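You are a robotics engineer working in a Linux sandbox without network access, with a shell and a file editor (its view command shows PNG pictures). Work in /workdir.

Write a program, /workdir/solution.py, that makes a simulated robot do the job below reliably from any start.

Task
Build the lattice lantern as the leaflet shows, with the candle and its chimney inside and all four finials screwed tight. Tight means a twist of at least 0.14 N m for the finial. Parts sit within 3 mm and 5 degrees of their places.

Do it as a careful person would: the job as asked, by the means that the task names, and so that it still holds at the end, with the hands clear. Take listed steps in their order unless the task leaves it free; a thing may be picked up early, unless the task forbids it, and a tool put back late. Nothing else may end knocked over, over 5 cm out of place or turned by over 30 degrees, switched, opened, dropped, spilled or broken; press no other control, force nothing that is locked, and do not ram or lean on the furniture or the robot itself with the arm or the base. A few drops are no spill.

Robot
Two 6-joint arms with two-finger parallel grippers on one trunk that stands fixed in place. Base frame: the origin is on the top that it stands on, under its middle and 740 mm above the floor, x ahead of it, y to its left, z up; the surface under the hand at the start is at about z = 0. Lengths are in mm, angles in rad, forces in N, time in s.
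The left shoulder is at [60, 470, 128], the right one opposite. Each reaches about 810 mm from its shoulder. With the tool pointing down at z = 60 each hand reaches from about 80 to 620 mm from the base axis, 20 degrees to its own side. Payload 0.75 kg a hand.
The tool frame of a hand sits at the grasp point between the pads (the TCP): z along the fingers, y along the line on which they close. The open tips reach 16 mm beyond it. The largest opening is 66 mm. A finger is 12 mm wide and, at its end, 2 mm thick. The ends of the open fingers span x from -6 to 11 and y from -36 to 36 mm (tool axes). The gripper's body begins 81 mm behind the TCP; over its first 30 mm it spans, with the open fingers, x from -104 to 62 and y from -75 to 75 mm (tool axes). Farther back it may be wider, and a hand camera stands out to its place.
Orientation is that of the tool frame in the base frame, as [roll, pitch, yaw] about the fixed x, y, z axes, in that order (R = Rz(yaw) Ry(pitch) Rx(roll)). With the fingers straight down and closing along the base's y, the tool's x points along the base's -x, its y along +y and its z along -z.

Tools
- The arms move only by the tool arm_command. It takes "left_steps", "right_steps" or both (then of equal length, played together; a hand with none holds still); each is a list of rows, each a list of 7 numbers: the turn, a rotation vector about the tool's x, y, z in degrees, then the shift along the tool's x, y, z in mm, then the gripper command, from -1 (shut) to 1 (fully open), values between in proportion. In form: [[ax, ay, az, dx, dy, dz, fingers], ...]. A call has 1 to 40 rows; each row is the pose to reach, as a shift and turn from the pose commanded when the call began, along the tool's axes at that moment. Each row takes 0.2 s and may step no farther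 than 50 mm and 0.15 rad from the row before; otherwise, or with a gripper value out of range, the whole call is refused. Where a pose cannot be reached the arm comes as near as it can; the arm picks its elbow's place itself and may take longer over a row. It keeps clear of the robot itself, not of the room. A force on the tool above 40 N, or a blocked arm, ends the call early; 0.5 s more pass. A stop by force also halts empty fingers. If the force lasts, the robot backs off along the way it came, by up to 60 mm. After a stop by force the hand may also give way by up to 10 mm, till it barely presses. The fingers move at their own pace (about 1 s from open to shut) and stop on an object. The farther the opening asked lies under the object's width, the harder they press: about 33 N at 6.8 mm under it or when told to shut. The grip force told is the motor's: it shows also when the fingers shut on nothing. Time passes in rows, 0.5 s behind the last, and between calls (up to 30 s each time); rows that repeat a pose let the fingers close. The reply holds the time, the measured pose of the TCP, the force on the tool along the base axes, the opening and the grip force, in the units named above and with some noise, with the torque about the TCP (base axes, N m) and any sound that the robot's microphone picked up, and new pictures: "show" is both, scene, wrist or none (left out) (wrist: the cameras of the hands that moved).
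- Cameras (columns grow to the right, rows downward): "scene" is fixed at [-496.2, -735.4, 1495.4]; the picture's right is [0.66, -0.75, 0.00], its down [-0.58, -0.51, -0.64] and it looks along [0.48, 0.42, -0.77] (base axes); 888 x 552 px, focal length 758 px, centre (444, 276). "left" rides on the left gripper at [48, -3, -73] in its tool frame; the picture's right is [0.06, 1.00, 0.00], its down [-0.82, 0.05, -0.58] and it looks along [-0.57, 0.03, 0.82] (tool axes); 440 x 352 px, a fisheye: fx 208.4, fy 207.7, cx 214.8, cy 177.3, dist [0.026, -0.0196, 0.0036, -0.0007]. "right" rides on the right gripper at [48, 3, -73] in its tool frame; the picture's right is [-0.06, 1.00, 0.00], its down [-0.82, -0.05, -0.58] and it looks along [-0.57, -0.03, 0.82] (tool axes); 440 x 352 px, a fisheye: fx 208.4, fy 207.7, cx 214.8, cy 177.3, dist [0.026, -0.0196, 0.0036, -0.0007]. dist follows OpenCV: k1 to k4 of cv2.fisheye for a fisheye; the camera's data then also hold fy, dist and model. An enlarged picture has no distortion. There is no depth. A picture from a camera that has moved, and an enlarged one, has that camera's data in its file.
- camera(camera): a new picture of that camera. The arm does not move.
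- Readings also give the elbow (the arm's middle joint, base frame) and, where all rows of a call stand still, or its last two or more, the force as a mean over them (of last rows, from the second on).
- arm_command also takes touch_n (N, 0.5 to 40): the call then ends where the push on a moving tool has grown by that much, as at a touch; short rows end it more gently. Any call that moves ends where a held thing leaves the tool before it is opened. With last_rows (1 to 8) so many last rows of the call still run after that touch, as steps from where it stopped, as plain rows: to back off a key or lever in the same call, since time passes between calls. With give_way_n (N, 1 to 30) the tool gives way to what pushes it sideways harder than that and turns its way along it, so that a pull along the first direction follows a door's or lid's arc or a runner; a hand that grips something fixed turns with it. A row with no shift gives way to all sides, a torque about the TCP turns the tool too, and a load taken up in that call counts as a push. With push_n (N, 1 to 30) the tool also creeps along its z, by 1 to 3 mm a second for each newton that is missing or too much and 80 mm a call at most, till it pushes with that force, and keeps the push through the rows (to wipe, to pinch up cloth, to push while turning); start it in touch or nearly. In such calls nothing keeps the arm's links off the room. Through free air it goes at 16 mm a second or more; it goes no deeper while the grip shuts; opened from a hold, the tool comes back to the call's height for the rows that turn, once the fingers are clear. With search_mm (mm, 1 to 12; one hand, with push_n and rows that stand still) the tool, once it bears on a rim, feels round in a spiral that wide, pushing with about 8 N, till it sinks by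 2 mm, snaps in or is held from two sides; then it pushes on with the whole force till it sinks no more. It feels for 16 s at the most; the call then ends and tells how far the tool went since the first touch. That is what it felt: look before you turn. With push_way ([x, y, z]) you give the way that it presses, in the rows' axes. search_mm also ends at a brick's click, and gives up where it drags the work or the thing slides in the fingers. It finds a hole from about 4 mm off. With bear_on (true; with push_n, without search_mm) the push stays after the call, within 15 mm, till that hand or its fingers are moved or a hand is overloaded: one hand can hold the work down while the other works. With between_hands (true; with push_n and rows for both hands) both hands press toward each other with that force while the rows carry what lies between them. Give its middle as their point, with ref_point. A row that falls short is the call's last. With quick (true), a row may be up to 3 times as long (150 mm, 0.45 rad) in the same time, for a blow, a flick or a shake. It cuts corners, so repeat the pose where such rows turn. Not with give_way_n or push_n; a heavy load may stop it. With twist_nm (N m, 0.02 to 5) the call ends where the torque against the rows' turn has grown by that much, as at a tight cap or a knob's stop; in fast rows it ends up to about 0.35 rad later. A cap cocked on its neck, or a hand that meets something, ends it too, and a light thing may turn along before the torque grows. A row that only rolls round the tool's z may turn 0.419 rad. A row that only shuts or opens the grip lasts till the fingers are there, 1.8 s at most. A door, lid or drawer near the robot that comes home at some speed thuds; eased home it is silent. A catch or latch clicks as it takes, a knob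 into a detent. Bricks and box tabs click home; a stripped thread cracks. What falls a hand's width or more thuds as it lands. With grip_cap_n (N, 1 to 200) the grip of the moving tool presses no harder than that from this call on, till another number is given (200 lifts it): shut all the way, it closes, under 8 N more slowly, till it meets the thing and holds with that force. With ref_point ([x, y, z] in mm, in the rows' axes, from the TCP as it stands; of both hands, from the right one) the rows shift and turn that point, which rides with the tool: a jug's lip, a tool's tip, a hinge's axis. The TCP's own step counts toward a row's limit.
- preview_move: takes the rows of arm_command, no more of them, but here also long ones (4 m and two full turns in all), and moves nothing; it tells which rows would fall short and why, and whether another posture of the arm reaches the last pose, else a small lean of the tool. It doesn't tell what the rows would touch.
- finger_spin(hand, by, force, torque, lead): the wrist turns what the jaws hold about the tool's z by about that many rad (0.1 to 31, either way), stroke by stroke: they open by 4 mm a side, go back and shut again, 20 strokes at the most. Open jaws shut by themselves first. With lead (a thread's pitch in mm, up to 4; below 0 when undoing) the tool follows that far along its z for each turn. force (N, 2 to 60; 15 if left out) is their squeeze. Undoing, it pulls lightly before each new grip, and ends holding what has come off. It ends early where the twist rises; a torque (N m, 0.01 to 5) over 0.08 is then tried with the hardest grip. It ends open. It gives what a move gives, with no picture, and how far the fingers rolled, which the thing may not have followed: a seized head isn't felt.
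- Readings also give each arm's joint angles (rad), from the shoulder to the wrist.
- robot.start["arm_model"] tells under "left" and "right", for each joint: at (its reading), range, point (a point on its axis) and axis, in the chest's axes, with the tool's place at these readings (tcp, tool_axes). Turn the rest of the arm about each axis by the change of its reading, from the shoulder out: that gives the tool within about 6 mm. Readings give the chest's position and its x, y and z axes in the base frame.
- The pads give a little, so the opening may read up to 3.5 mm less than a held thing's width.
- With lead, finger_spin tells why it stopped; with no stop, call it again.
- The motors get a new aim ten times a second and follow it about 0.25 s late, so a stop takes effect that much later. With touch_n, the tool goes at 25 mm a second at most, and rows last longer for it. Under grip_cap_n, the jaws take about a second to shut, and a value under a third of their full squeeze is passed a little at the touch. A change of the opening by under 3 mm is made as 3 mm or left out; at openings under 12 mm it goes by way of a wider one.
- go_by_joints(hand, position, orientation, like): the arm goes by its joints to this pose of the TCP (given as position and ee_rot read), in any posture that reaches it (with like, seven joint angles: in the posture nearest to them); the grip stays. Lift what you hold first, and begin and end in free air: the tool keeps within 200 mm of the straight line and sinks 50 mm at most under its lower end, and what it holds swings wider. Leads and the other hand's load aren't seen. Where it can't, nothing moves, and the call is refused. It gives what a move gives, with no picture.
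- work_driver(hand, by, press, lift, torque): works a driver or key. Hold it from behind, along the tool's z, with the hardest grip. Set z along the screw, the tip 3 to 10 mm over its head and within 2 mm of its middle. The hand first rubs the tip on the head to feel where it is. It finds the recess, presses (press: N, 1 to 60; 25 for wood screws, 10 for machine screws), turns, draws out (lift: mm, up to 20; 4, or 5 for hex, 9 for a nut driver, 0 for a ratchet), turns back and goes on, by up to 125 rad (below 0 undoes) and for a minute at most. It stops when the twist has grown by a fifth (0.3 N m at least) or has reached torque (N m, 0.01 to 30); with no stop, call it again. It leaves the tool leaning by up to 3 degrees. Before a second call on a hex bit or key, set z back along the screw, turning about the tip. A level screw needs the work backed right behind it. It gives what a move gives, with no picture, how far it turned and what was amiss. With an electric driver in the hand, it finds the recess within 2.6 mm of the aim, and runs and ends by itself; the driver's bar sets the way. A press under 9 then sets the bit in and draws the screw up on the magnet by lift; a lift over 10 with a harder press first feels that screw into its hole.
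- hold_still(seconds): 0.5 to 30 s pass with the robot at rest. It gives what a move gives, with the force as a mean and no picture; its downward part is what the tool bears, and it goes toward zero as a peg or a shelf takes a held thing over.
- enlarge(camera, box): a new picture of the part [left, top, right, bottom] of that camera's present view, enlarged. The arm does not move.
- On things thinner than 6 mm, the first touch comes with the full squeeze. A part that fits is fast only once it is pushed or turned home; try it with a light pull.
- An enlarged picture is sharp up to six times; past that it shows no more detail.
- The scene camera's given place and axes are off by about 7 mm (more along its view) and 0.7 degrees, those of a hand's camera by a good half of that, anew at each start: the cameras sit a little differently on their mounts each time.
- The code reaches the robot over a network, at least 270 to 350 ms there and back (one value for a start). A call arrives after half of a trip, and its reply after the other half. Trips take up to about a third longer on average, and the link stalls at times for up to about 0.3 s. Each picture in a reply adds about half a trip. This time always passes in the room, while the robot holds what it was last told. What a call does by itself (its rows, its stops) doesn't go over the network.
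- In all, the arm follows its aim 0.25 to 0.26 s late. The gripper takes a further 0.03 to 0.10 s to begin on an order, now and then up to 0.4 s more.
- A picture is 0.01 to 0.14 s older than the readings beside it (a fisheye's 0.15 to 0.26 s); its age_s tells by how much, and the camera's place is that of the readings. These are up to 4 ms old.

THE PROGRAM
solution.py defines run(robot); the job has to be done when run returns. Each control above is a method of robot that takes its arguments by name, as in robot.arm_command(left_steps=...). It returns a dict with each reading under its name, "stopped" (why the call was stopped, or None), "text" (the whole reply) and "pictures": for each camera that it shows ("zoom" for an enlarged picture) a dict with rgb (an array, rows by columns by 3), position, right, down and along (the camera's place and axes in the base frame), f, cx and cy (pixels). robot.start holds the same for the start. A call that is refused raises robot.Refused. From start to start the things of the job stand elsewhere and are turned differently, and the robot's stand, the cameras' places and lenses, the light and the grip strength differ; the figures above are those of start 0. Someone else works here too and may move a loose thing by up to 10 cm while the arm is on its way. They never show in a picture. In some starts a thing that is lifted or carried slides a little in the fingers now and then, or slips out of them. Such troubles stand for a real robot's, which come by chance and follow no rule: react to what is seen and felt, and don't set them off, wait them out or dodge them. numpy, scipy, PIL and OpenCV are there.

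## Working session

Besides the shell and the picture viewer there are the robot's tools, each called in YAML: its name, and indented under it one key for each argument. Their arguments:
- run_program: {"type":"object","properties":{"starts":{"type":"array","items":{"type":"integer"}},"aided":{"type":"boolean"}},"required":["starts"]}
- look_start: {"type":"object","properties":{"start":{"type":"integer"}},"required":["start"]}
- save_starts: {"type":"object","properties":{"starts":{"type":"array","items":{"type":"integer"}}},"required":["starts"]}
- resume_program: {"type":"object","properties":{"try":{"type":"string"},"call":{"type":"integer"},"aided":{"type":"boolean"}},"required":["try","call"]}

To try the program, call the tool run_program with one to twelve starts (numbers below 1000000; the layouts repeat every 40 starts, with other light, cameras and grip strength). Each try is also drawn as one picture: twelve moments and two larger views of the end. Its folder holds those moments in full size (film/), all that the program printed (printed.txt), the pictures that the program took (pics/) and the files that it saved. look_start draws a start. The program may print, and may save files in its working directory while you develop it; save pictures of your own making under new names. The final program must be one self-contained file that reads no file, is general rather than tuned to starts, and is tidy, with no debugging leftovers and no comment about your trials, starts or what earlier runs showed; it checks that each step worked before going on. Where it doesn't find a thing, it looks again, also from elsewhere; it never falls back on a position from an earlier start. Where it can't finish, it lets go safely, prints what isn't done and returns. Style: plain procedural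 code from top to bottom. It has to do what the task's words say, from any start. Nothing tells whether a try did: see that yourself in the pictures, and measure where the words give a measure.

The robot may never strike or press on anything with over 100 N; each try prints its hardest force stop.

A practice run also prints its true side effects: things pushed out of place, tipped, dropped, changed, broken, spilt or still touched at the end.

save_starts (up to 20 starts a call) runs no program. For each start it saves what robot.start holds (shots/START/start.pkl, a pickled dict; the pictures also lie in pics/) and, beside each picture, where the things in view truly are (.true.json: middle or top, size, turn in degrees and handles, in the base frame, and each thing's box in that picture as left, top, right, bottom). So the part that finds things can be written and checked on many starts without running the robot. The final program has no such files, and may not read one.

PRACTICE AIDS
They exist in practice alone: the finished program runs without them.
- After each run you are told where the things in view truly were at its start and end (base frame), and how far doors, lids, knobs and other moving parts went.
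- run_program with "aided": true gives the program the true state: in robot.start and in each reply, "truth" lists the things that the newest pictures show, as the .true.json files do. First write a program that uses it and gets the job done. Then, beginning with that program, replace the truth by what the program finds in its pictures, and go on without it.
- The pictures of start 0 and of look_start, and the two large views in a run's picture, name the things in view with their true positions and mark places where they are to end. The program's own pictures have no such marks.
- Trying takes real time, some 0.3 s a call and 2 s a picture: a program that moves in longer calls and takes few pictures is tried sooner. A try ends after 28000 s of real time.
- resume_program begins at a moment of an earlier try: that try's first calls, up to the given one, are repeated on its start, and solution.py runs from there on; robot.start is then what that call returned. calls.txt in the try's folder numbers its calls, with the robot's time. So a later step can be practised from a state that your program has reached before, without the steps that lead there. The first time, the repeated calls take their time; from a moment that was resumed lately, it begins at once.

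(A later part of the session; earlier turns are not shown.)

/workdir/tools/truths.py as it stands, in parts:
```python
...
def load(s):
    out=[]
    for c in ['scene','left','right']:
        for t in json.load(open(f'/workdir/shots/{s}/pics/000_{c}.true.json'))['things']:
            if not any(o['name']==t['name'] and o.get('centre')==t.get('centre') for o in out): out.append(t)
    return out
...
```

```bash
cd /workdir; python3 - <<'E'
import pickle, numpy as np
for s in range(40):
    d=pickle.load(open(f'shots/{s}/start.pkl','rb'))
    p=d['pictures']['scene']
    print(s,np.round(p['position']),np.round(p['along'],2),round(p['f']),np.round(d['left_position']),np.round(d['right_position']), np.round(d['left_ee_rot'],1), np.round(d['right_ee_rot'],1), d['pictures']['left']['f'])
E
```

```text
0 [-496. -735. 1495.] [ 0.48  0.42 -0.77] 758 [335. 118. 251.] [ 333. -122.  230.] [ 3.1 -0.  -3.1] [-3.1 -0.  -3.1] 208.4
1 [-186. -598.  820.] [ 0.47  0.54 -0.7 ] 576 [408. 355. 231.] [ 396. -470.  227.] [ 3.1 -0.  -3.1] [ 3.1 -0.  -3.1] 208.4
2 [-265. -774. 1047.] [ 0.43  0.58 -0.69] 758 [315. 163. 285.] [ 334. -117.  229.] [ 3.1 -0.   3.1] [-3.1 -0.  -3.1] 208.4
3 [-383. -945. 1361.] [ 0.39  0.56 -0.73] 758 [277.  87. 283.] [ 312. -168.  231.] [ 3.1 -0.   3.1] [-3.1 -0.  -3.1] 208.4
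4 [-518. -901. 1411.] [ 0.5   0.49 -0.72] 758 [272. 103. 285.] [ 336. -111.  229.] [ 3.1 -0.   3.1] [-3.1 -0.   3.1] 208.4
5 [-308. -857.  960.] [ 0.46  0.6  -0.66] 758 [331. 126. 230.] [ 324. -144.  230.] [ 3.1 -0.   3.1] [-3.1 -0.  -3.1] 208.4
6 [ -437. -1131.  1196.] [ 0.42  0.66 -0.62] 758 [325. 142. 230.] [ 336. -112.  262.] [ 3.1 -0.  -3.1] [-3.1 -0.   3.1] 208.4
7 [-237.  393.  772.] [ 0.54 -0.45 -0.71] 718 [338. 106. 229.] [ 312. -169.  231.] [ 3.1 -0.   3.1] [-3.1 -0.  -3.1] 208.4
8 [-252. -732. 1050.] [ 0.44  0.55 -0.71] 758 [336. 114. 266.] [ 324. -143.  231.] [ 3.1 -0.  -3.1] [-3.1 -0.  -3.1] 208.4
9 [-306. -811.  948.] [ 0.44  0.62 -0.65] 758 [295. 195. 311.] [352. -43. 228.] [ 3.1 -0.   3.1] [-3.1 -0.  -3.1] 208.4
10 [  61.  777. 1080.] [ 0.14 -0.6  -0.78] 758 [317. 158. 230.] [349. -60. 228.] [ 3.1 -0.  -3.1] [-3.1 -0.  -3.1] 208.4
11 [ -598. -1044.  1181.] [ 0.54  0.59 -0.6 ] 758 [352.  36. 233.] [ 323. -266.  278.] [-3.1 -0.   3.1] [-3.1 -0.  -3.1] 208.4
12 [-216. -914.  979.] [ 0.37  0.68 -0.64] 758 [311. 170. 230.] [ 325. -142.  230.] [ 3.1 -0.   3.1] [-3.1 -0.  -3.1] 208.4
13 [ -831. -1046.  1079.] [ 0.62  0.56 -0.54] 758 [338. 105. 229.] [ 316. -162.  230.] [ 3.1 -0.   3.1] [-3.1 -0.  -3.1] 208.4
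14 [ -701. -1326.  1576.] [ 0.48  0.59 -0.64] 758 [333. 122. 230.] [ 382. -170.  230.] [ 3.1 -0.   3.1] [-3.1 -0.   3.1] 208.4
15 [ -672. -1500.  1576.] [ 0.42  0.65 -0.64] 758 [328. 260. 257.] [351. -53. 228.] [ 3.1 -0.   3.1] [-3.1 -0.  -3.1] 208.4
16 [-270.  449.  677.] [ 0.63 -0.5  -0.6 ] 758 [336. 113. 256.] [ 263. -122.  287.] [ 3.1 -0.   3.1] [-3.1 -0.   3.1] 208.4
17 [-328.  436. 1158.] [ 0.46 -0.36 -0.81] 758 [378. 299. 254.] [352. -44. 229.] [ 3.1 -0.   3.1] [-3.1 -0.  -3.1] 208.4
18 [181. 702. 708.] [ 0.2  -0.74 -0.64] 616 [321. 149. 230.] [282. -70. 273.] [ 3.1 -0.   3.1] [-3.1 -0.   3.1] 208.4
19 [  96.  -17. 1064.] [ 0.14  0.02 -0.99] 670 [392. 274. 231.] [343. -88. 229.] [ 3.1 -0.   3.1] [-3.1 -0.   3.1] 208.4
20 [-266.  564.  616.] [ 0.58 -0.6  -0.55] 665 [279. 219. 314.] [340. -98. 230.] [ 3.1 -0.  -3.1] [-3.1 -0.  -3.1] 208.4
21 [ -463. -1145.  1195.] [ 0.43  0.66 -0.62] 758 [275.  93. 276.] [ 314. -166.  260.] [ 3.1 -0.   3.1] [-3.1 -0.  -3.1] 208.4
22 [-700. -874. 1270.] [ 0.56  0.51 -0.65] 758 [337. 111. 230.] [276. -90. 274.] [ 3.1 -0.   3.1] [-3.1 -0.  -3.1] 208.4
23 [-627. -910. 1246.] [ 0.54  0.52 -0.66] 758 [320. 151. 230.] [ 319. -154.  230.] [ 3.1 -0.   3.1] [-3.1 -0.  -3.1] 208.4
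24 [-521. -922. 1269.] [ 0.48  0.55 -0.68] 758 [334. 253. 271.] [353. -36. 228.] [ 3.1 -0.   3.1] [-3.1 -0.   3.1] 208.4
25 [ -409. -1022.  1296.] [ 0.38  0.6  -0.7 ] 758 [315. 163. 230.] [342. -94. 230.] [ 3.1 -0.  -3.1] [-3.1 -0.  -3.1] 208.4
26 [-274. -958. 1427.] [ 0.33  0.58 -0.75] 758 [328. 133. 230.] [ 332. -122.  230.] [ 3.1 -0.  -3.1] [-3.1 -0.   3.1] 208.4
27 [-468. -897. 1334.] [ 0.46  0.52 -0.72] 758 [394. 264. 230.] [ 336. -112.  229.] [ 3.1 -0.   3.1] [-3.1 -0.   3.1] 208.4
28 [-278. -997. 1446.] [ 0.31  0.55 -0.78] 758 [362. 211. 230.] [342. -92. 230.] [ 3.1 -0.   3.1] [-3.1 -0.  -3.1] 208.4
29 [-187.  386.  786.] [ 0.52 -0.48 -0.71] 639 [326. 137. 230.] [ 311. -170.  289.] [ 3.1 -0.   3.1] [-3.1 -0.  -3.1] 208.4
30 [ -557. -1132.  1109.] [ 0.5   0.65 -0.57] 758 [317. 158. 230.] [276. -90. 280.] [ 3.1 -0.   3.1] [-3.1 -0.   3.1] 208.4
31 [  67. -832. 1145.] [ 0.2   0.61 -0.77] 758 [330. 131. 230.] [ 379. -248.  230.] [ 3.1 -0.  -3.1] [-3.1 -0.  -3.1] 208.4
32 [  76. -131. 1062.] [ 0.18  0.14 -0.97] 516 [318. 157. 277.] [ 320. -153.  267.] [ 3.1 -0.   3.1] [-3.1 -0.  -3.1] 208.4
33 [-463. -870. 1370.] [ 0.43  0.52 -0.74] 758 [312. 168. 252.] [275. -93. 274.] [ 3.1 -0.   3.1] [-3.1 -0.   3.1] 208.4
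34 [-468. -951. 1385.] [ 0.46  0.52 -0.72] 758 [340. 101. 229.] [ 305. -181.  276.] [ 3.1 -0.   3.1] [-3.1 -0.   3.1] 208.4
35 [-430. -831. 1540.] [ 0.42  0.42 -0.8 ] 758 [344.  87. 230.] [ 312. -167.  230.] [ 3.1 -0.   3.1] [-3.1 -0.  -3.1] 208.4
36 [-510. -763.  862.] [ 0.61  0.55 -0.58] 758 [303. 184. 289.] [ 326. -140.  230.] [ 3.1 -0.   3.1] [-3.1 -0.  -3.1] 208.4
37 [-237. -833.  980.] [ 0.39  0.64 -0.66] 758 [302. 185. 274.] [348. -71. 228.] [ 3.1 -0.  -3.1] [-3.1 -0.   3.1] 208.4
38 [-289. -599. 1130.] [ 0.41  0.46 -0.79] 758 [326. 140. 264.] [ 338. -104.  229.] [ 3.1 -0.   3.1] [-3.1 -0.  -3.1] 208.4
39 [ -312. -1244.  1108.] [ 0.34  0.73 -0.59] 758 [315. 163. 231.] [ 330. -131.  230.] [ 3.1 -0.   3.1] [-3.1 -0.  -3.1] 208.4
```

```bash
cd /workdir; cat > solution.py <<'E'
import numpy as np
def run(robot):
    print(robot.start.get('truth'))
    print([m for m in dir(robot) if not m.startswith('_')])
    for box in [[470,80,740,310],[500,85,640,175],[590,130,730,230],[480,140,620,240],[570,180,710,280],[500,205,650,305],[360,180,500,325],[275,140,420,280],[370,330,500,460],[290,255,370,360],[460,265,570,355]]:
        r=robot.enlarge(camera='scene',box=box)
        print(r['text'], {k:(v if k!='rgb' else v.shape) for k,v in r['pictures']['zoom'].items()})
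    print(r.keys())
E
```

```text
(no output)
```

run_program:
  starts: [1]
  aided: true

```text
start 1: the program ran to its end; ended at 6 s after 11 calls; force stops 0; side effects: none; picture: runs/003_start1/film.png
truly, at the start (base frame, mm): grooved post middle [380.0, 325.0, 75.0], turned -90.0 degrees; lattice panel middle [240.0, 295.0, 71.0], turned 0.0 degrees; grooved post middle [380.0, 270.0, 75.0], turned -90.0 degrees; lattice panel middle [240.0, 250.0, 71.0], turned 0.0 degrees; grooved post middle [380.0, 215.0, 75.0], turned -90.0 degrees; lattice panel middle [240.0, 205.0, 71.0], turned 0.0 degrees; grooved post middle [380.0, 160.0, 75.0], turned -90.0 degrees; lattice panel middle [240.0, 160.0, 71.0], turned 0.0 degrees; candle cup middle [140.0, -270.0, 17.0], turned 108.0 degrees; pillar candle middle [101.0, 5.0, 16.0], turned -90.0 degrees; chimney middle [199.0, -455.0, 26.0], turned 177.0 degrees; top frame middle [401.0, -168.0, 18.0], turned -19.0 degrees; copper hood middle [159.0, -149.0, 38.0], turned -71.0 degrees; finial middle [148.0, 133.0, 13.0], turned 169.0 degrees; finial middle [473.0, 170.0, 9.0], turned 60.0 degrees; finial middle [161.0, 79.0, 21.0], turned 133.0 degrees
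truly, at the end (base frame, mm): grooved post middle [380.0, 325.0, 75.0], turned -90.0 degrees; lattice panel middle [240.0, 295.0, 71.0], turned 0.0 degrees; grooved post middle [380.0, 270.0, 75.0], turned -90.0 degrees; lattice panel middle [240.0, 250.0, 71.0], turned 0.0 degrees; grooved post middle [380.0, 215.0, 75.0], turned -90.0 degrees; lattice panel middle [240.0, 205.0, 71.0], turned 0.0 degrees; grooved post middle [380.0, 160.0, 75.0], turned -90.0 degrees; lattice panel middle [240.0, 160.0, 71.0], turned 0.0 degrees; candle cup middle [140.0, -270.0, 17.0], turned 108.0 degrees; pillar candle middle [101.0, 5.0, 16.0], turned -90.0 degrees; chimney middle [199.0, -455.0, 26.0], turned 177.0 degrees; top frame middle [401.0, -168.0, 18.0], turned -19.0 degrees; copper hood middle [159.0, -149.0, 38.0], turned -71.0 degrees; finial middle [148.0, 133.0, 13.0], turned 169.0 degrees; finial middle [473.0, 170.0, 9.0], turned 60.0 degrees; finial middle [161.0, 79.0, 21.0], turned 133.0 degrees
 cx and cy of its own {'position': array([-186.3, -598.4,  819.8]), 'right': array([ 0.756 , -0.6545,  0.    ]), 'down': array([-0.4596, -0.5309, -0.712 ]), 'along': array([ 0.466 ,  0.5383, -0.7022]), 'f': 3178.9, 'cx': -141.1, 'cy': 750.7, 'age_s': 0.074, 'rgb': (552, 888, 3)}
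5.52 times; it has an f, cx and cy of its own {'position': array([-186.3, -598.4,  819.8]), 'right': array([ 0.756 , -0.6545,  0.    ]), 'down': array([-0.4596, -0.5309, -0.712 ]), 'along': array([ 0.466 ,  0.5383, -0.7022]), 'f': 3178.9, 'cx': -637.9, 'cy': 529.9, 'age_s': 0.089, 'rgb': (552, 888, 3)}
5.52 times; it has an f, cx and cy of its own {'position': array([-186.3, -598.4,  819.8]), 'right': array([ 0.756 , -0.6545,  0.    ]), 'down': array([-0.4596, -0.5309, -0.712 ]), 'along': array([ 0.466 ,  0.5383, -0.7022]), 'f': 3178.9, 'cx': -279.1, 'cy': 391.9, 'age_s': 0.108, 'rgb': (552, 888, 3)}
3.81 times; it has an f, cx and cy of its own {'position': array([-186.3, -598.4,  819.8]), 'right': array([ 0.756 , -0.6545,  0.    ]), 'down': array([-0.4596, -0.5309, -0.712 ]), 'along': array([ 0.466 ,  0.5383, -0.7022]), 'f': 2192.3, 'cx': 497.3, 'cy': 365.5, 'age_s': 0.066, 'rgb': (552, 888, 3)}
3.94 times; it has an f, cx and cy of its own {'position': array([-186.3, -598.4,  819.8]), 'right': array([ 0.756 , -0.6545,  0.    ]), 'down': array([-0.4596, -0.5309, -0.712 ]), 'along': array([ 0.466 ,  0.5383, -0.7022]), 'f': 2270.6, 'cx': 824.5, 'cy': 536.2, 'age_s': 0.111, 'rgb': (552, 888, 3)}
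4.25 times; it has an f, cx and cy of its own {'position': array([-186.3, -598.4,  819.8]), 'right': array([ 0.756 , -0.6545,  0.    ]), 'down': array([-0.4596, -0.5309, -0.712 ]), 'along': array([ 0.466 ,  0.5383, -0.7022]), 'f': 2445.3, 'cx': 482.2, 'cy': -229.3, 'age_s': 0.1, 'rgb': (552, 888, 3)}
5.26 times; it has an f, cx and cy of its own {'position': array([-186.3, -598.4,  819.8]), 'right': array([ 0.756 , -0.6545,  0.    ]), 'down': array([-0.4596, -0.5309, -0.712 ]), 'along': array([ 0.466 ,  0.5383, -0.7022]), 'f': 3027.5, 'cx': 1043.3, 'cy': 110.4, 'age_s': 0.098, 'rgb': (552, 888, 3)}
6.13 times; it has an f, cx and cy of its own {'position': array([-186.3, -598.4,  819.8]), 'right': array([ 0.756 , -0.6545,  0.    ]), 'down': array([-0.4596, -0.5309, -0.712 ]), 'along': array([ 0.466 ,  0.5383, -0.7022]), 'f': 3532.1, 'cx': 8.5, 'cy': 67.5, 'age_s': 0.09, 'rgb': (552, 888, 3)}
dict_keys(['stopped', 'text', '6.13 times; it has an f, cx and cy of its own', 'truth', 'pictures'])
```

```bash
cd /workdir; ls runs/003_start1 runs/003_start1/*/; head -c 1500 runs/003_start1/printed.txt; echo; sed -n 2p runs/003_start1/printed.txt; cat runs/003_start1/calls.txt
```

```text
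runs/003_start1:
calls.txt
film
film.png
pics
printed.txt
solution.py

runs/003_start1/film/:
00_0s.png
01_0s.png
02_0s.png
03_5s.png
04_5s.png
05_5s.png
06_5s.png
07_5s.png
08_5s.png
09_6s.png
10_6s.png
11_6s.png

runs/003_start1/pics/:
000_left.json
000_left.png
000_right.json
000_right.png
000_scene.json
000_scene.png
001_zoom.json
001_zoom.png
002_zoom.json
002_zoom.png
003_zoom.json
003_zoom.png
004_zoom.json
004_zoom.png
005_zoom.json
005_zoom.png
006_zoom.json
006_zoom.png
007_zoom.json
007_zoom.png
008_zoom.json
008_zoom.png
009_zoom.json
009_zoom.png
010_zoom.json
010_zoom.png
011_zoom.json
011_zoom.png
[{'name': 'grooved post', 'centre': [380.0, 325.0, 75.0], 'size': [22.0, 22.0, 125.0], 'yaw': -90.0, 'tilt': 0, 'foot_top_z': [12.0, 137.0]}, {'name': 'lattice panel', 'centre': [240.0, 295.0, 71.0], 'size': [91.0, 5.0, 118.0], 'yaw': 0.0, 'tilt': 0, 'foot_top_z': [12.0, 130.0]}, {'name': 'grooved post', 'centre': [380.0, 270.0, 75.0], 'size': [22.0, 22.0, 125.0], 'yaw': -90.0, 'tilt': 0, 'foot_top_z': [12.0, 137.0]}, {'name': 'lattice panel', 'centre': [240.0, 250.0, 71.0], 'size': [91.0, 5.0, 118.0], 'yaw': 0.0, 'tilt': 0, 'foot_top_z': [12.0, 130.0]}, {'name': 'grooved post', 'centre': [380.0, 215.0, 75.0], 'size': [22.0, 22.0, 125.0], 'yaw': -90.0, 'tilt': 0, 'foot_top_z': [12.0, 137.0]}, {'name': 'lattice panel', 'centre': [240.0, 205.0, 71.0], 'size': [91.0, 5.0, 118.0], 'yaw': 0.0, 'tilt': 0, 'foot_top_z': [12.0, 130.0]}, {'name': 'grooved post', 'centre': [380.0, 160.0, 75.0], 'size': [22.0, 22.0, 125.0], 'yaw': -90.0, 'tilt': 0, 'foot_top_z': [12.0, 137.0]}, {'name': 'lattice panel', 'centre': [240.0, 160.0, 71.0], 'size': [91.0, 5.0, 118.0], 'yaw': 0.0, 'tilt': 0, 'foot_top_z': [12.0, 130.0]}, {'name': 'candle cup', 'centre': [140.0, -270.0, 17.0], 'size':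 [60.0, 60.0, 18.0], 'yaw': 108.0, 'tilt': 17, 'foot_top_z': [-3.0, 36.0]}, {'name': 'pillar candle', 'centre': [101.0, 5.0, 16.0], 'size': [32.0, 32.0, 60.0], 'yaw': -90.0, 'tilt': 90, 'foot_top_z': [-7.0, 38.0]}, {'name': 'chimney', 'centre': [199.0, -455.0, 26.0], 'size': [52.0, 52.0, 105.0], 'yaw': 177.0, 'tilt
['Refused', 'start']
1 0.2 s enlarge
2 0.7 s enlarge
3 1.2 s enlarge
4 1.7 s enlarge
5 2.2 s enlarge
6 2.7 s enlarge
7 3.2 s enlarge
8 3.7 s enlarge
9 4.3 s enlarge
10 4.8 s enlarge
11 5.4 s enlarge
```

View /workdir/runs/003_start1/film.png

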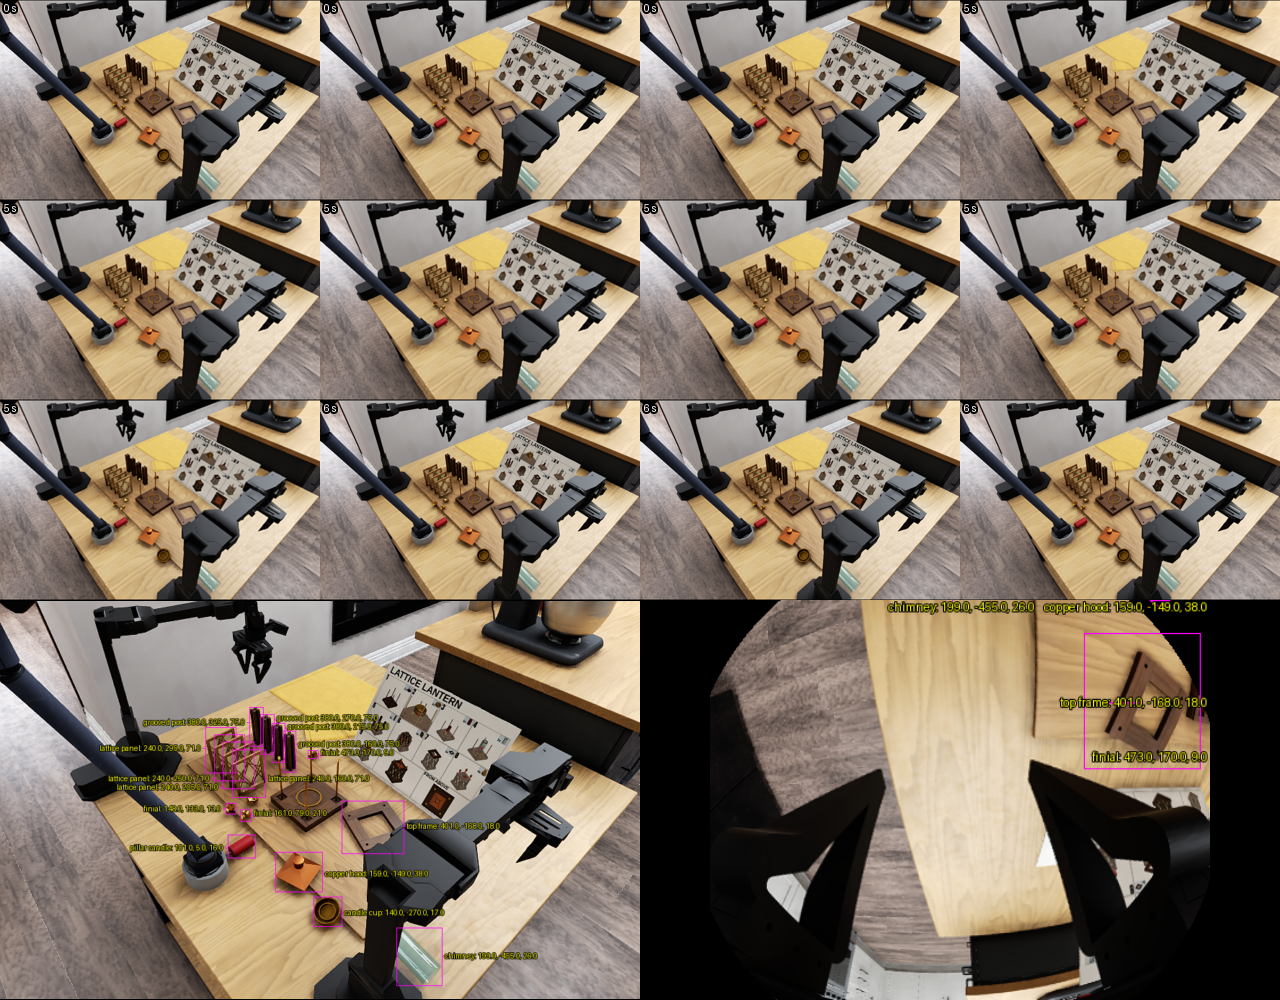

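View /workdir/runs/003_start1/pics/001_zoom.png

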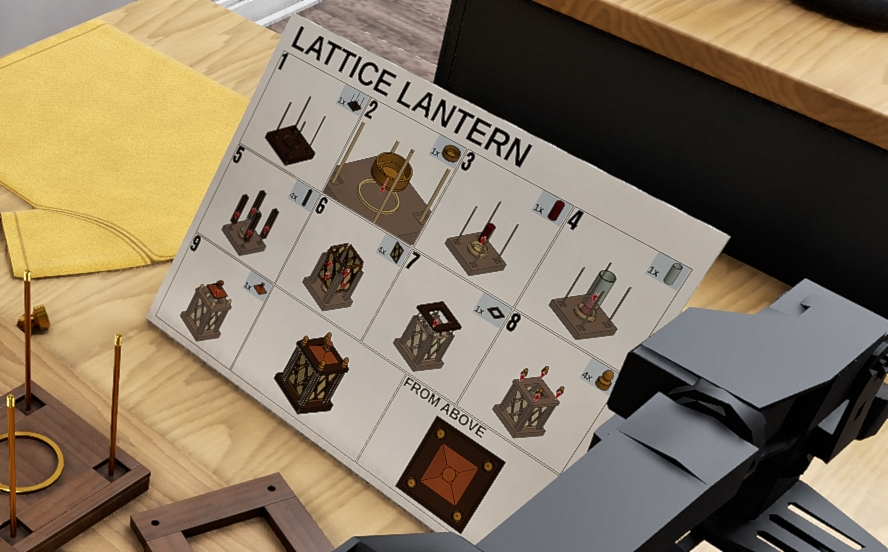

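```bash
cd /workdir; cat > tools/mont.py <<'E'
import sys
from PIL import Image, ImageDraw
# usage: mont.py cols scale files...
cols=int(sys.argv[1]); sc=float(sys.argv[2]); fs=sys.argv[3:]
ims=[Image.open(f).convert('RGB') for f in fs]
ims=[i.resize((int(i.width*sc),int(i.height*sc)),Image.LANCZOS) for i in ims]
w=max(i.width for i in ims);h=max(i.height for i in ims)
W=Image.new('RGB',(w*cols,h*((len(ims)+cols-1)//cols)))
for k,i in enumerate(ims):
    ImageDraw.Draw(i).text((2,2),fs[k].split('/')[-1],fill=(0,255,0))
    W.paste(i,(w*(k%cols),h*(k//cols)))
W.save('/tmp/m.png')
E
P=runs/003_start1/pics; python3 tools/mont.py 2 1 $P/002_zoom.png $P/003_zoom.png $P/004_zoom.png $P/005_zoom.png
```

```text
(no output)
```

View /tmp/m.png

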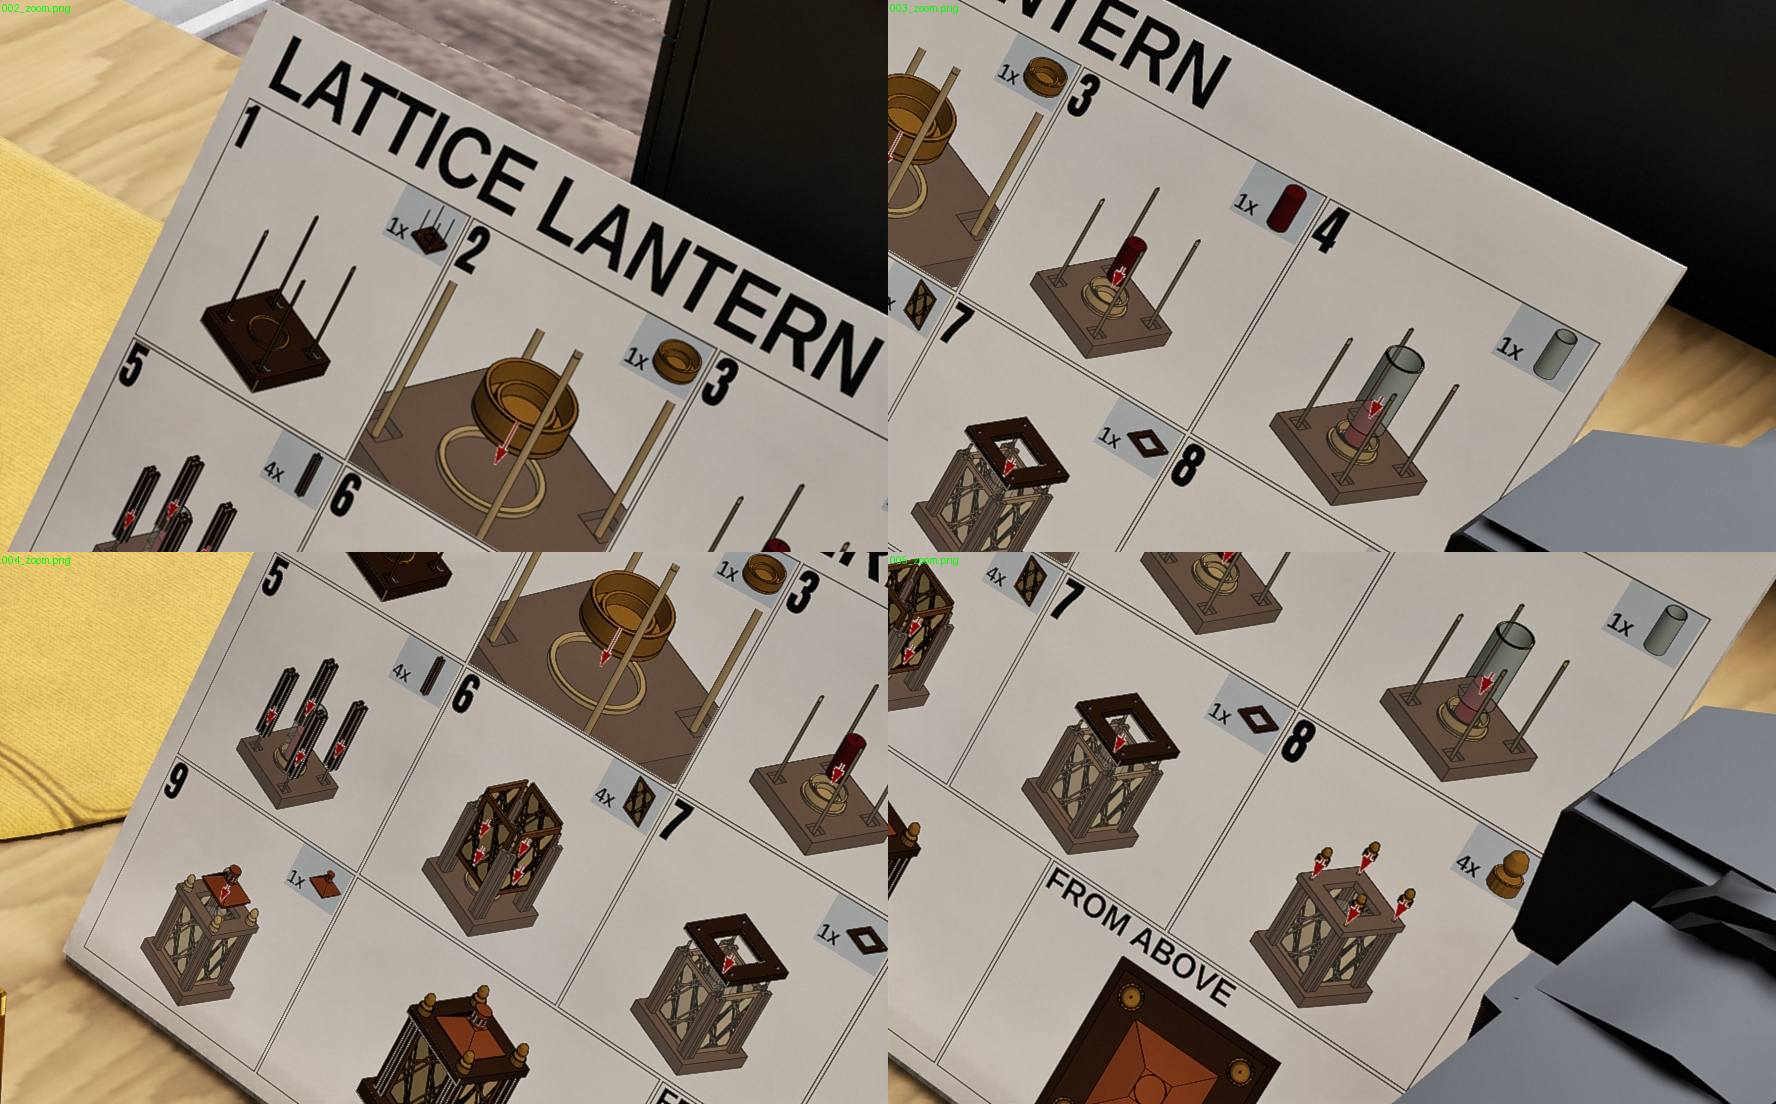

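```bash
cd /workdir; P=runs/003_start1/pics; python3 tools/mont.py 2 1 $P/006_zoom.png $P/007_zoom.png $P/008_zoom.png $P/009_zoom.png $P/010_zoom.png $P/011_zoom.png
```

```text
(no output)
```

View /tmp/m.png

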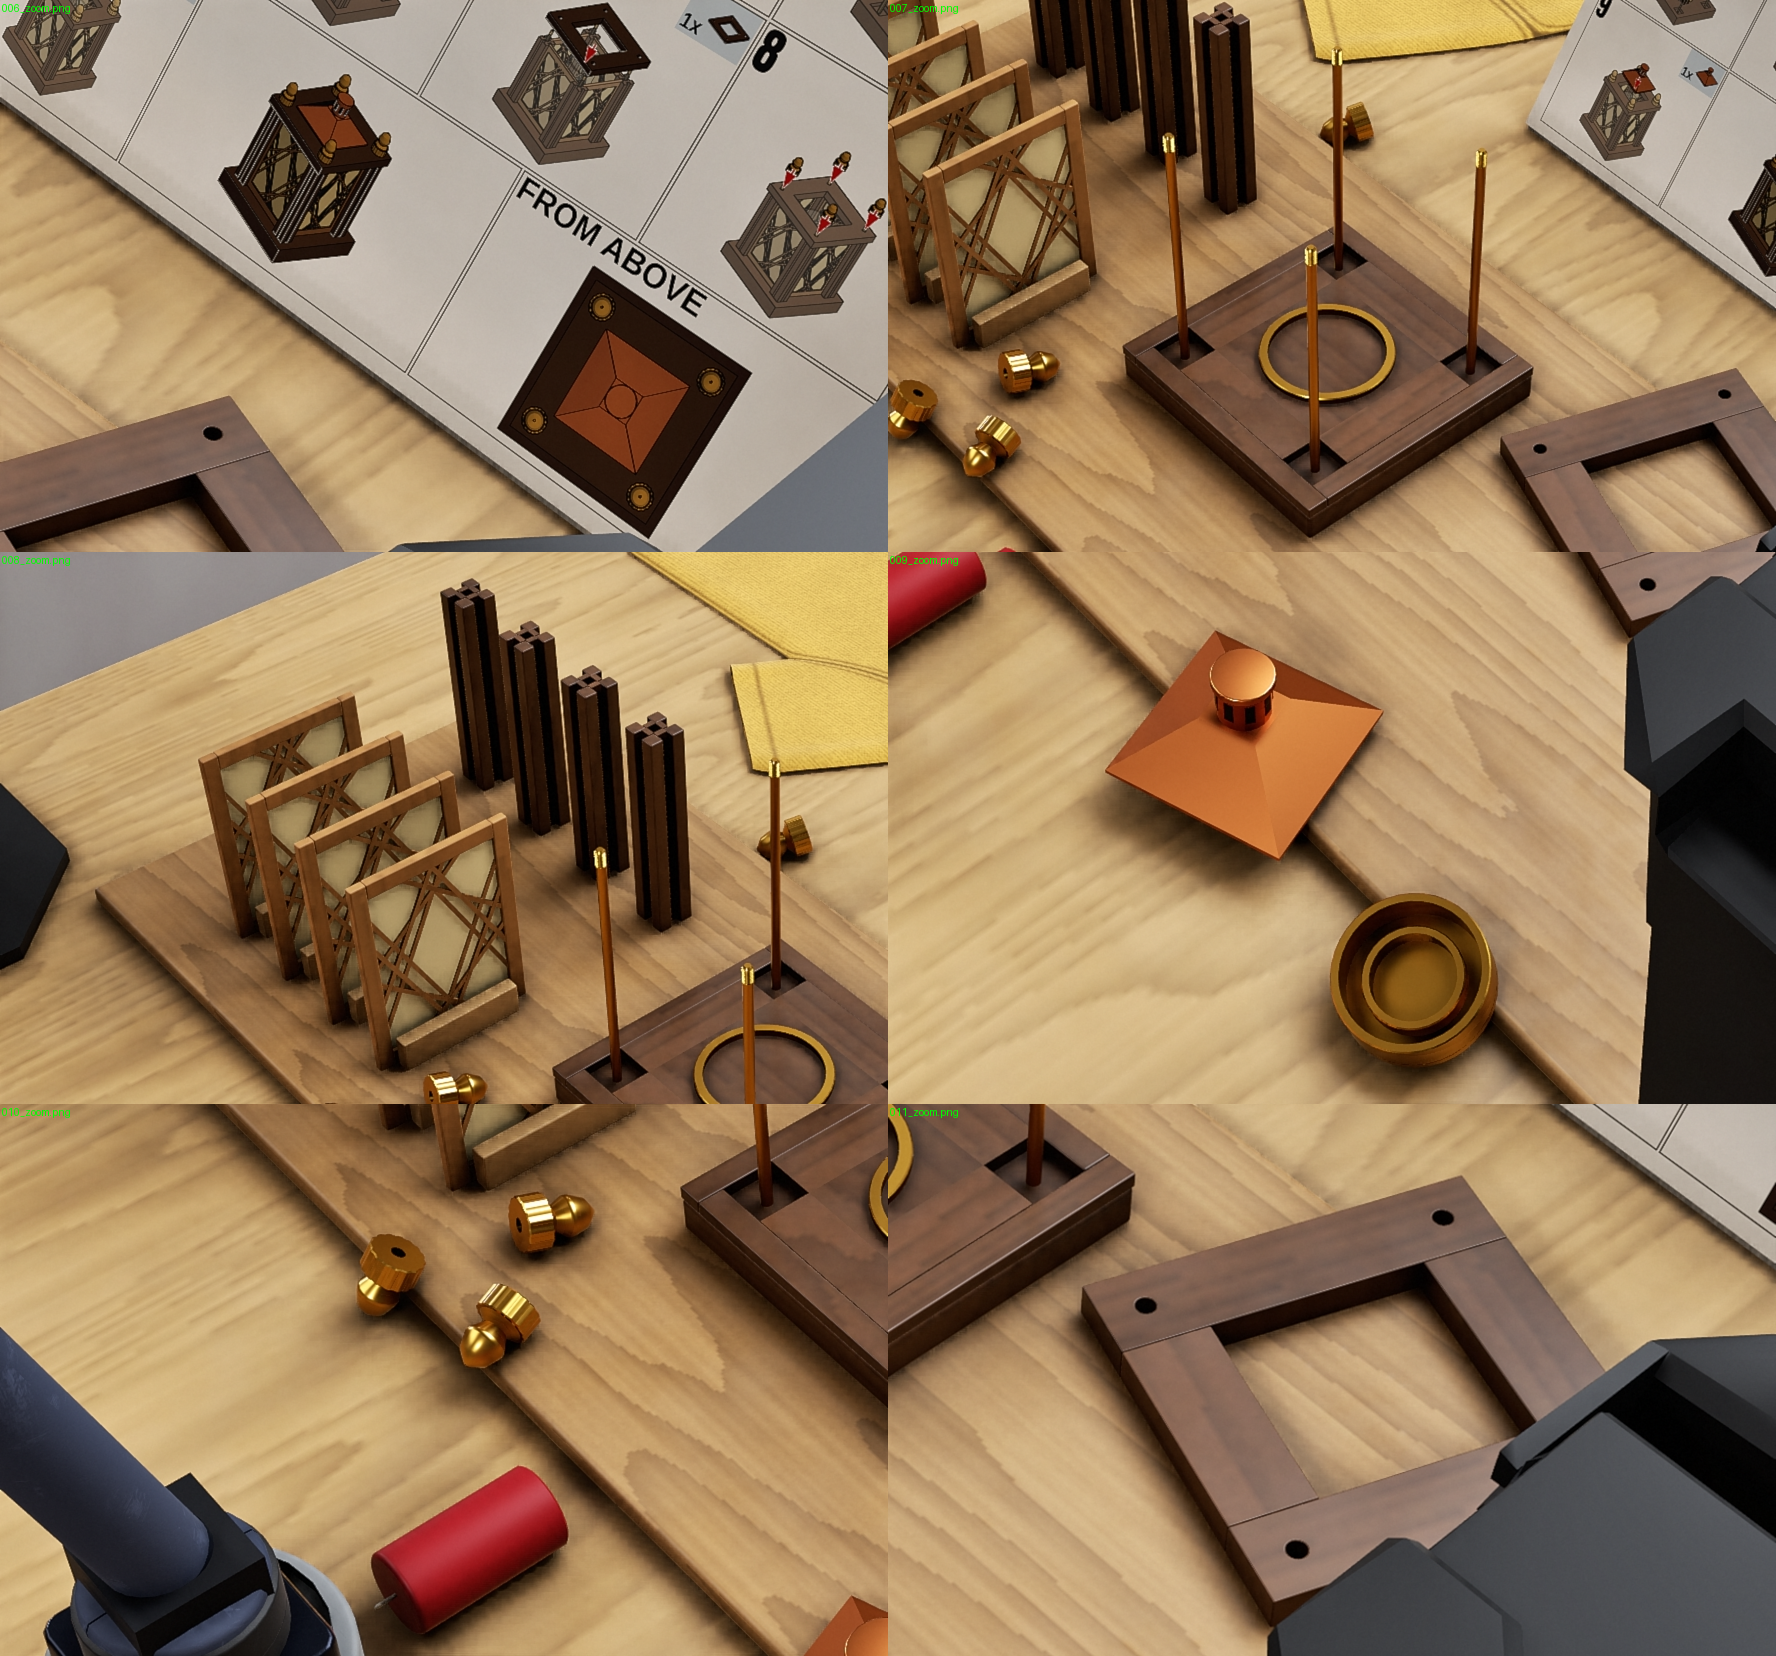

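```bash
cd /workdir; pip list 2>/dev/null | head -40; which gcc g++; cat > lib0.py <<'E'
import time, json, pickle
import numpy as np
from scipy.spatial.transform import Rotation as Rot
S = {}
LOG = []
def note(r, tag=''):
    if 'left_position' in r:
        S['last'] = r
    LOG.append({k: (v if k != 'pictures' else {c: {a: b for a, b in p.items() if a != 'rgb'} for c, p in v.items()}) for k, v in r.items()} | {'tag': tag, 'cmd': {h: (S[h]['p'].copy(), S[h]['R'].copy()) for h in ('left', 'right')}})
    return r
def read(h):
    r = S['last']
    return np.array(r[h + '_position'], float), Rot.from_euler('xyz', r[h + '_ee_rot']).as_matrix()
def down(yaw=0, tilt=0, roll=0):
    return Rot.from_euler('z', yaw, degrees=True).as_matrix() @ np.diag([-1., 1, -1]) @ Rot.from_euler('yx', [tilt, roll], degrees=True).as_matrix()
def init(robot):
    S['robot'] = robot; S['last'] = robot.start
    for h in ('left', 'right'):
        p, R = read(h)
        S[h] = {'p': p, 'R': down(), 'g': 1.0}
    note(robot.start, 'start')
def move(h, p=None, R=None, g=None, step=30, hold=0, show='none', tag='', **kw):
    c = S[h]
    p = c['p'] if p is None else np.array(p, float); R = c['R'] if R is None else R
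    g = c['g'] if g is None else g
    d = c['R'].T @ (p - c['p']); w = Rot.from_matrix(c['R'].T @ R).as_rotvec()
    n = int(max(1, np.ceil(np.linalg.norm(d) / step), np.ceil(np.linalg.norm(w) / 0.13)))
    rows = [[*np.degrees(w * k / n), *(d * k / n), g] for k in list(range(1, n + 1)) + [n] * hold]
    r = S['robot'].arm_command(**{h + '_steps': [[float(x) for x in row] for row in rows]}, show=show, **kw)
    c['p'], c['R'], c['g'] = p, R, g
    note(r, tag)
    q, Q = read(h)
    print(f"{r['clock']:.1f} {h} {tag} cmd", np.round(p, 1), 'err', np.round(q - p, 1), np.round(np.degrees(Rot.from_matrix(Q @ R.T).as_rotvec()), 2), 'F', r[h + '_ft_force'], 'w', r[h + '_width'], r['stopped'] or '')
    return r
def zoom(cam, box, tag=''):
    return note(S['robot'].enlarge(camera=cam, box=[float(x) for x in box]), tag)['pictures']['zoom']
def scene_zoom(P, k=6):
    c = S['robot'].start['pictures']['scene']; d = np.array(P) - c['position']
    u = c['cx'] + c['f'] * d @ c['right'] / (d @ c['along']); v = c['cy'] + c['f'] * d @ c['down'] / (d @ c['along'])
    return zoom('scene', [max(0, u - 444 / k), max(0, v - 276 / k), min(888, u + 444 / k), min(552, v + 276 / k)])
def save():
    pickle.dump(LOG, open('log.pkl', 'wb'))
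E
cat lib0.py > solution.py; cat >> solution.py <<'E'
def run(robot):
    init(robot)
    t=time.time()
    r=move('left',[330,0,260],down(0),show='wrist'); print(r['text']); print(time.time()-t)
    for box in [[0,0,440,352],[110,20,330,196],[165,60,275,148],[180,120,253,179],[0,0,110,88]]:
        t=time.time()
        z=zoom('left',box); print({k:(v if k!='rgb' else v.shape) for k,v in z.items()}, time.time()-t)
    scene_zoom([330,0,320],3)
    for d in [(1,0,0),(1,0,0),(1,0,0),(1,0,0),(-1,0,0),(-1,0,0),(-1,0,0),(-1,0,0),(-1,0,0),(-1,0,0),(-1,0,0),(-1,0,0),(0,1,0),(0,1,0),(0,1,0),(0,1,0),(0,-1,0),(0,-1,0),(0,-1,0),(0,-1,0),(0,0,1),(0,0,1),(0,0,1),(0,0,1),(0,0,-1),(0,0,-1),(0,0,-1),(0,0,-1),(0,0,0),(0,0,0)]:
        move('left',S['left']['p']+d)
    t=time.time()
    move('left',hold=20); print(time.time()-t)
    move('left',g=-1,show='wrist')
    z=zoom('left',[110,90,330,266])
    scene_zoom([330,0,290],6)
    move('left',g=0,show='wrist')
    move('left',R=down(-50),g=1,show='wrist')
    scene_zoom([330,0,320],3)
    move('left',R=down(-140),g=1,show='wrist')
    scene_zoom([330,0,320],3)
    print(robot.preview_move(left_steps=[[0,0,0,0,0,10,1],[0,80,0,0,0,10,1],[0,0,0,0,0,-600,1]]))
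    save()
E
```

```text
which: no gcc in (/usr/local/sbin:/usr/local/bin:/usr/sbin:/usr/bin:/sbin:/bin)
which: no g++ in (/usr/local/sbin:/usr/local/bin:/usr/sbin:/usr/bin:/sbin:/bin)
```

run_program:
  starts: [1]
  aided: true

```text
start 1: the program ran to its end; ended at 57 s after 47 calls; force stops 0; side effects: none; picture: runs/004_start1/film.png
truly, at the start (base frame, mm): grooved post middle [380.0, 325.0, 75.0], turned -90.0 degrees; lattice panel middle [240.0, 295.0, 71.0], turned 0.0 degrees; grooved post middle [380.0, 270.0, 75.0], turned -90.0 degrees; lattice panel middle [240.0, 250.0, 71.0], turned 0.0 degrees; grooved post middle [380.0, 215.0, 75.0], turned -90.0 degrees; lattice panel middle [240.0, 205.0, 71.0], turned 0.0 degrees; grooved post middle [380.0, 160.0, 75.0], turned -90.0 degrees; lattice panel middle [240.0, 160.0, 71.0], turned 0.0 degrees; candle cup middle [140.0, -270.0, 17.0], turned 108.0 degrees; pillar candle middle [101.0, 5.0, 16.0], turned -90.0 degrees; chimney middle [199.0, -455.0, 26.0], turned 177.0 degrees; top frame middle [401.0, -168.0, 18.0], turned -19.0 degrees; copper hood middle [159.0, -149.0, 38.0], turned -71.0 degrees; finial middle [148.0, 133.0, 13.0], turned 169.0 degrees; finial middle [473.0, 170.0, 9.0], turned 60.0 degrees; finial middle [161.0, 79.0, 21.0], turned 133.0 degrees
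truly, at the end (base frame, mm): grooved post middle [380.0, 325.0, 75.0], turned -90.0 degrees; lattice panel middle [240.0, 295.0, 71.0], turned 0.0 degrees; grooved post middle [380.0, 270.0, 75.0], turned -90.0 degrees; lattice panel middle [240.0, 250.0, 71.0], turned 0.0 degrees; grooved post middle [380.0, 215.0, 75.0], turned -90.0 degrees; lattice panel middle [240.0, 205.0, 71.0], turned 0.0 degrees; grooved post middle [380.0, 160.0, 75.0], turned -90.0 degrees; lattice panel middle [240.0, 160.0, 71.0], turned 0.0 degrees; candle cup middle [140.0, -270.0, 17.0], turned 108.0 degrees; pillar candle middle [101.0, 5.0, 16.0], turned -90.0 degrees; chimney middle [199.0, -455.0, 26.0], turned 177.0 degrees; top frame middle [401.0, -168.0, 18.0], turned -19.0 degrees; copper hood middle [159.0, -149.0, 38.0], turned -71.0 degrees; finial middle [148.0, 133.0, 13.0], turned 169.0 degrees; finial middle [473.0, 170.0, 9.0], turned 60.0 degrees; finial middle [161.0, 79.0, 21.0], turned 133.0 degrees
the arm is stretched; short by 561.0 mm and 1.292 rad; no clear posture reaches the last pose from here)', 'left hand would fall short': 'row 3 (row 3: the arm is stretched; short by 561.0 mm and 1.292 rad; no clear posture reaches the last pose from here)', 'truth': [{'name': 'grooved post', 'centre': [380.0, 325.0, 75.0], 'size': [22.0, 22.0, 125.0], 'yaw': -90.0, 'tilt': 0, 'foot_top_z': [12.0, 137.0]}, {'name': 'lattice panel', 'centre': [240.0, 295.0, 71.0], 'size': [91.0, 5.0, 118.0], 'yaw': 0.0, 'tilt': 0, 'foot_top_z': [12.0, 130.0]}, {'name': 'grooved post', 'centre': [380.0, 270.0, 75.0], 'size': [22.0, 22.0, 125.0], 'yaw': -90.0, 'tilt': 0, 'foot_top_z': [12.0, 137.0]}, {'name': 'lattice panel', 'centre': [240.0, 250.0, 71.0], 'size': [91.0, 5.0, 118.0],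 'yaw': 0.0, 'tilt': 0, 'foot_top_z': [12.0, 130.0]}, {'name': 'grooved post', 'centre': [380.0, 215.0, 75.0], 'size': [22.0, 22.0, 125.0], 'yaw': -90.0, 'tilt': 0, 'foot_top_z': [12.0, 137.0]}, {'name': 'lattice panel', 'centre': [240.0, 205.0, 71.0], 'size': [91.0, 5.0, 118.0], 'yaw': 0.0, 'tilt': 0, 'foot_top_z': [12.0, 130.0]}, {'name': 'grooved post', 'centre': [380.0, 160.0, 75.0], 'size': [22.0, 22.0, 125.0], 'yaw': -90.0, 'tilt': 0, 'foot_top_z': [12.0, 137.0]}, {'name': 'lattice panel', 'centre': [240.0, 160.0, 71.0], 'size': [91.0, 5.0, 118.0], 'yaw': 0.0, 'tilt': 0, 'foot_top_z': [12.0, 130.0]}, {'name': 'candle cup', 'centre': [140.0, -270.0, 17.0], 'size': [60.0, 60.0, 18.0], 'yaw': 108.0, 'tilt': 17, 'foot_top_z': [-3.0, 36.0]}, {'name': 'pillar candle', 'centre': [101.0, 5.0, 16.0], 'size': [32.0, 32.0, 60.0], 'yaw': -90.0, 'tilt': 90, 'foot_top_z': [-7.0, 38.0]}, {'name': 'chimney', 'centre': [199.0, -455.0, 26.0], 'size': [52.0, 52.0, 105.0], 'yaw': 177.0, 'tilt': 90, 'foot_top_z': [-8.0, 60.0]}, {'name': 'top frame', 'centre': [401.0, -168.0, 18.0], 'size': [134.0, 134.0, 12.0], 'yaw': -19.0, 'tilt': 0, 'foot_top_z': [12.0, 24.0]}, {'name': 'copper hood', 'centre': [159.0, -149.0, 38.0], 'size': [80.0, 80.0, 52.0], 'yaw': -71.0, 'tilt': 0, 'foot_top_z': [12.0, 64.0]}, {'name': 'finial', 'centre': [148.0, 133.0, 13.0], 'size': [22.0, 22.0, 30.0], 'yaw': 169.0, 'tilt': 149, 'foot_top_z': [-6.0, 32.0]}, {'name': 'finial', 'centre': [473.0, 170.0, 9.0], 'size': [22.0, 22.0, 30.0], 'yaw': 60.0, 'tilt': 102, 'foot_top_z': [-8.0, 26.0]}, {'name': 'finial', 'centre': [161.0, 79.0, 21.0], 'size': [22.0, 22.0, 30.0], 'yaw': 133.0, 'tilt': 102, 'foot_top_z': [4.0, 38.0]}], 'pictures': {}}
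```

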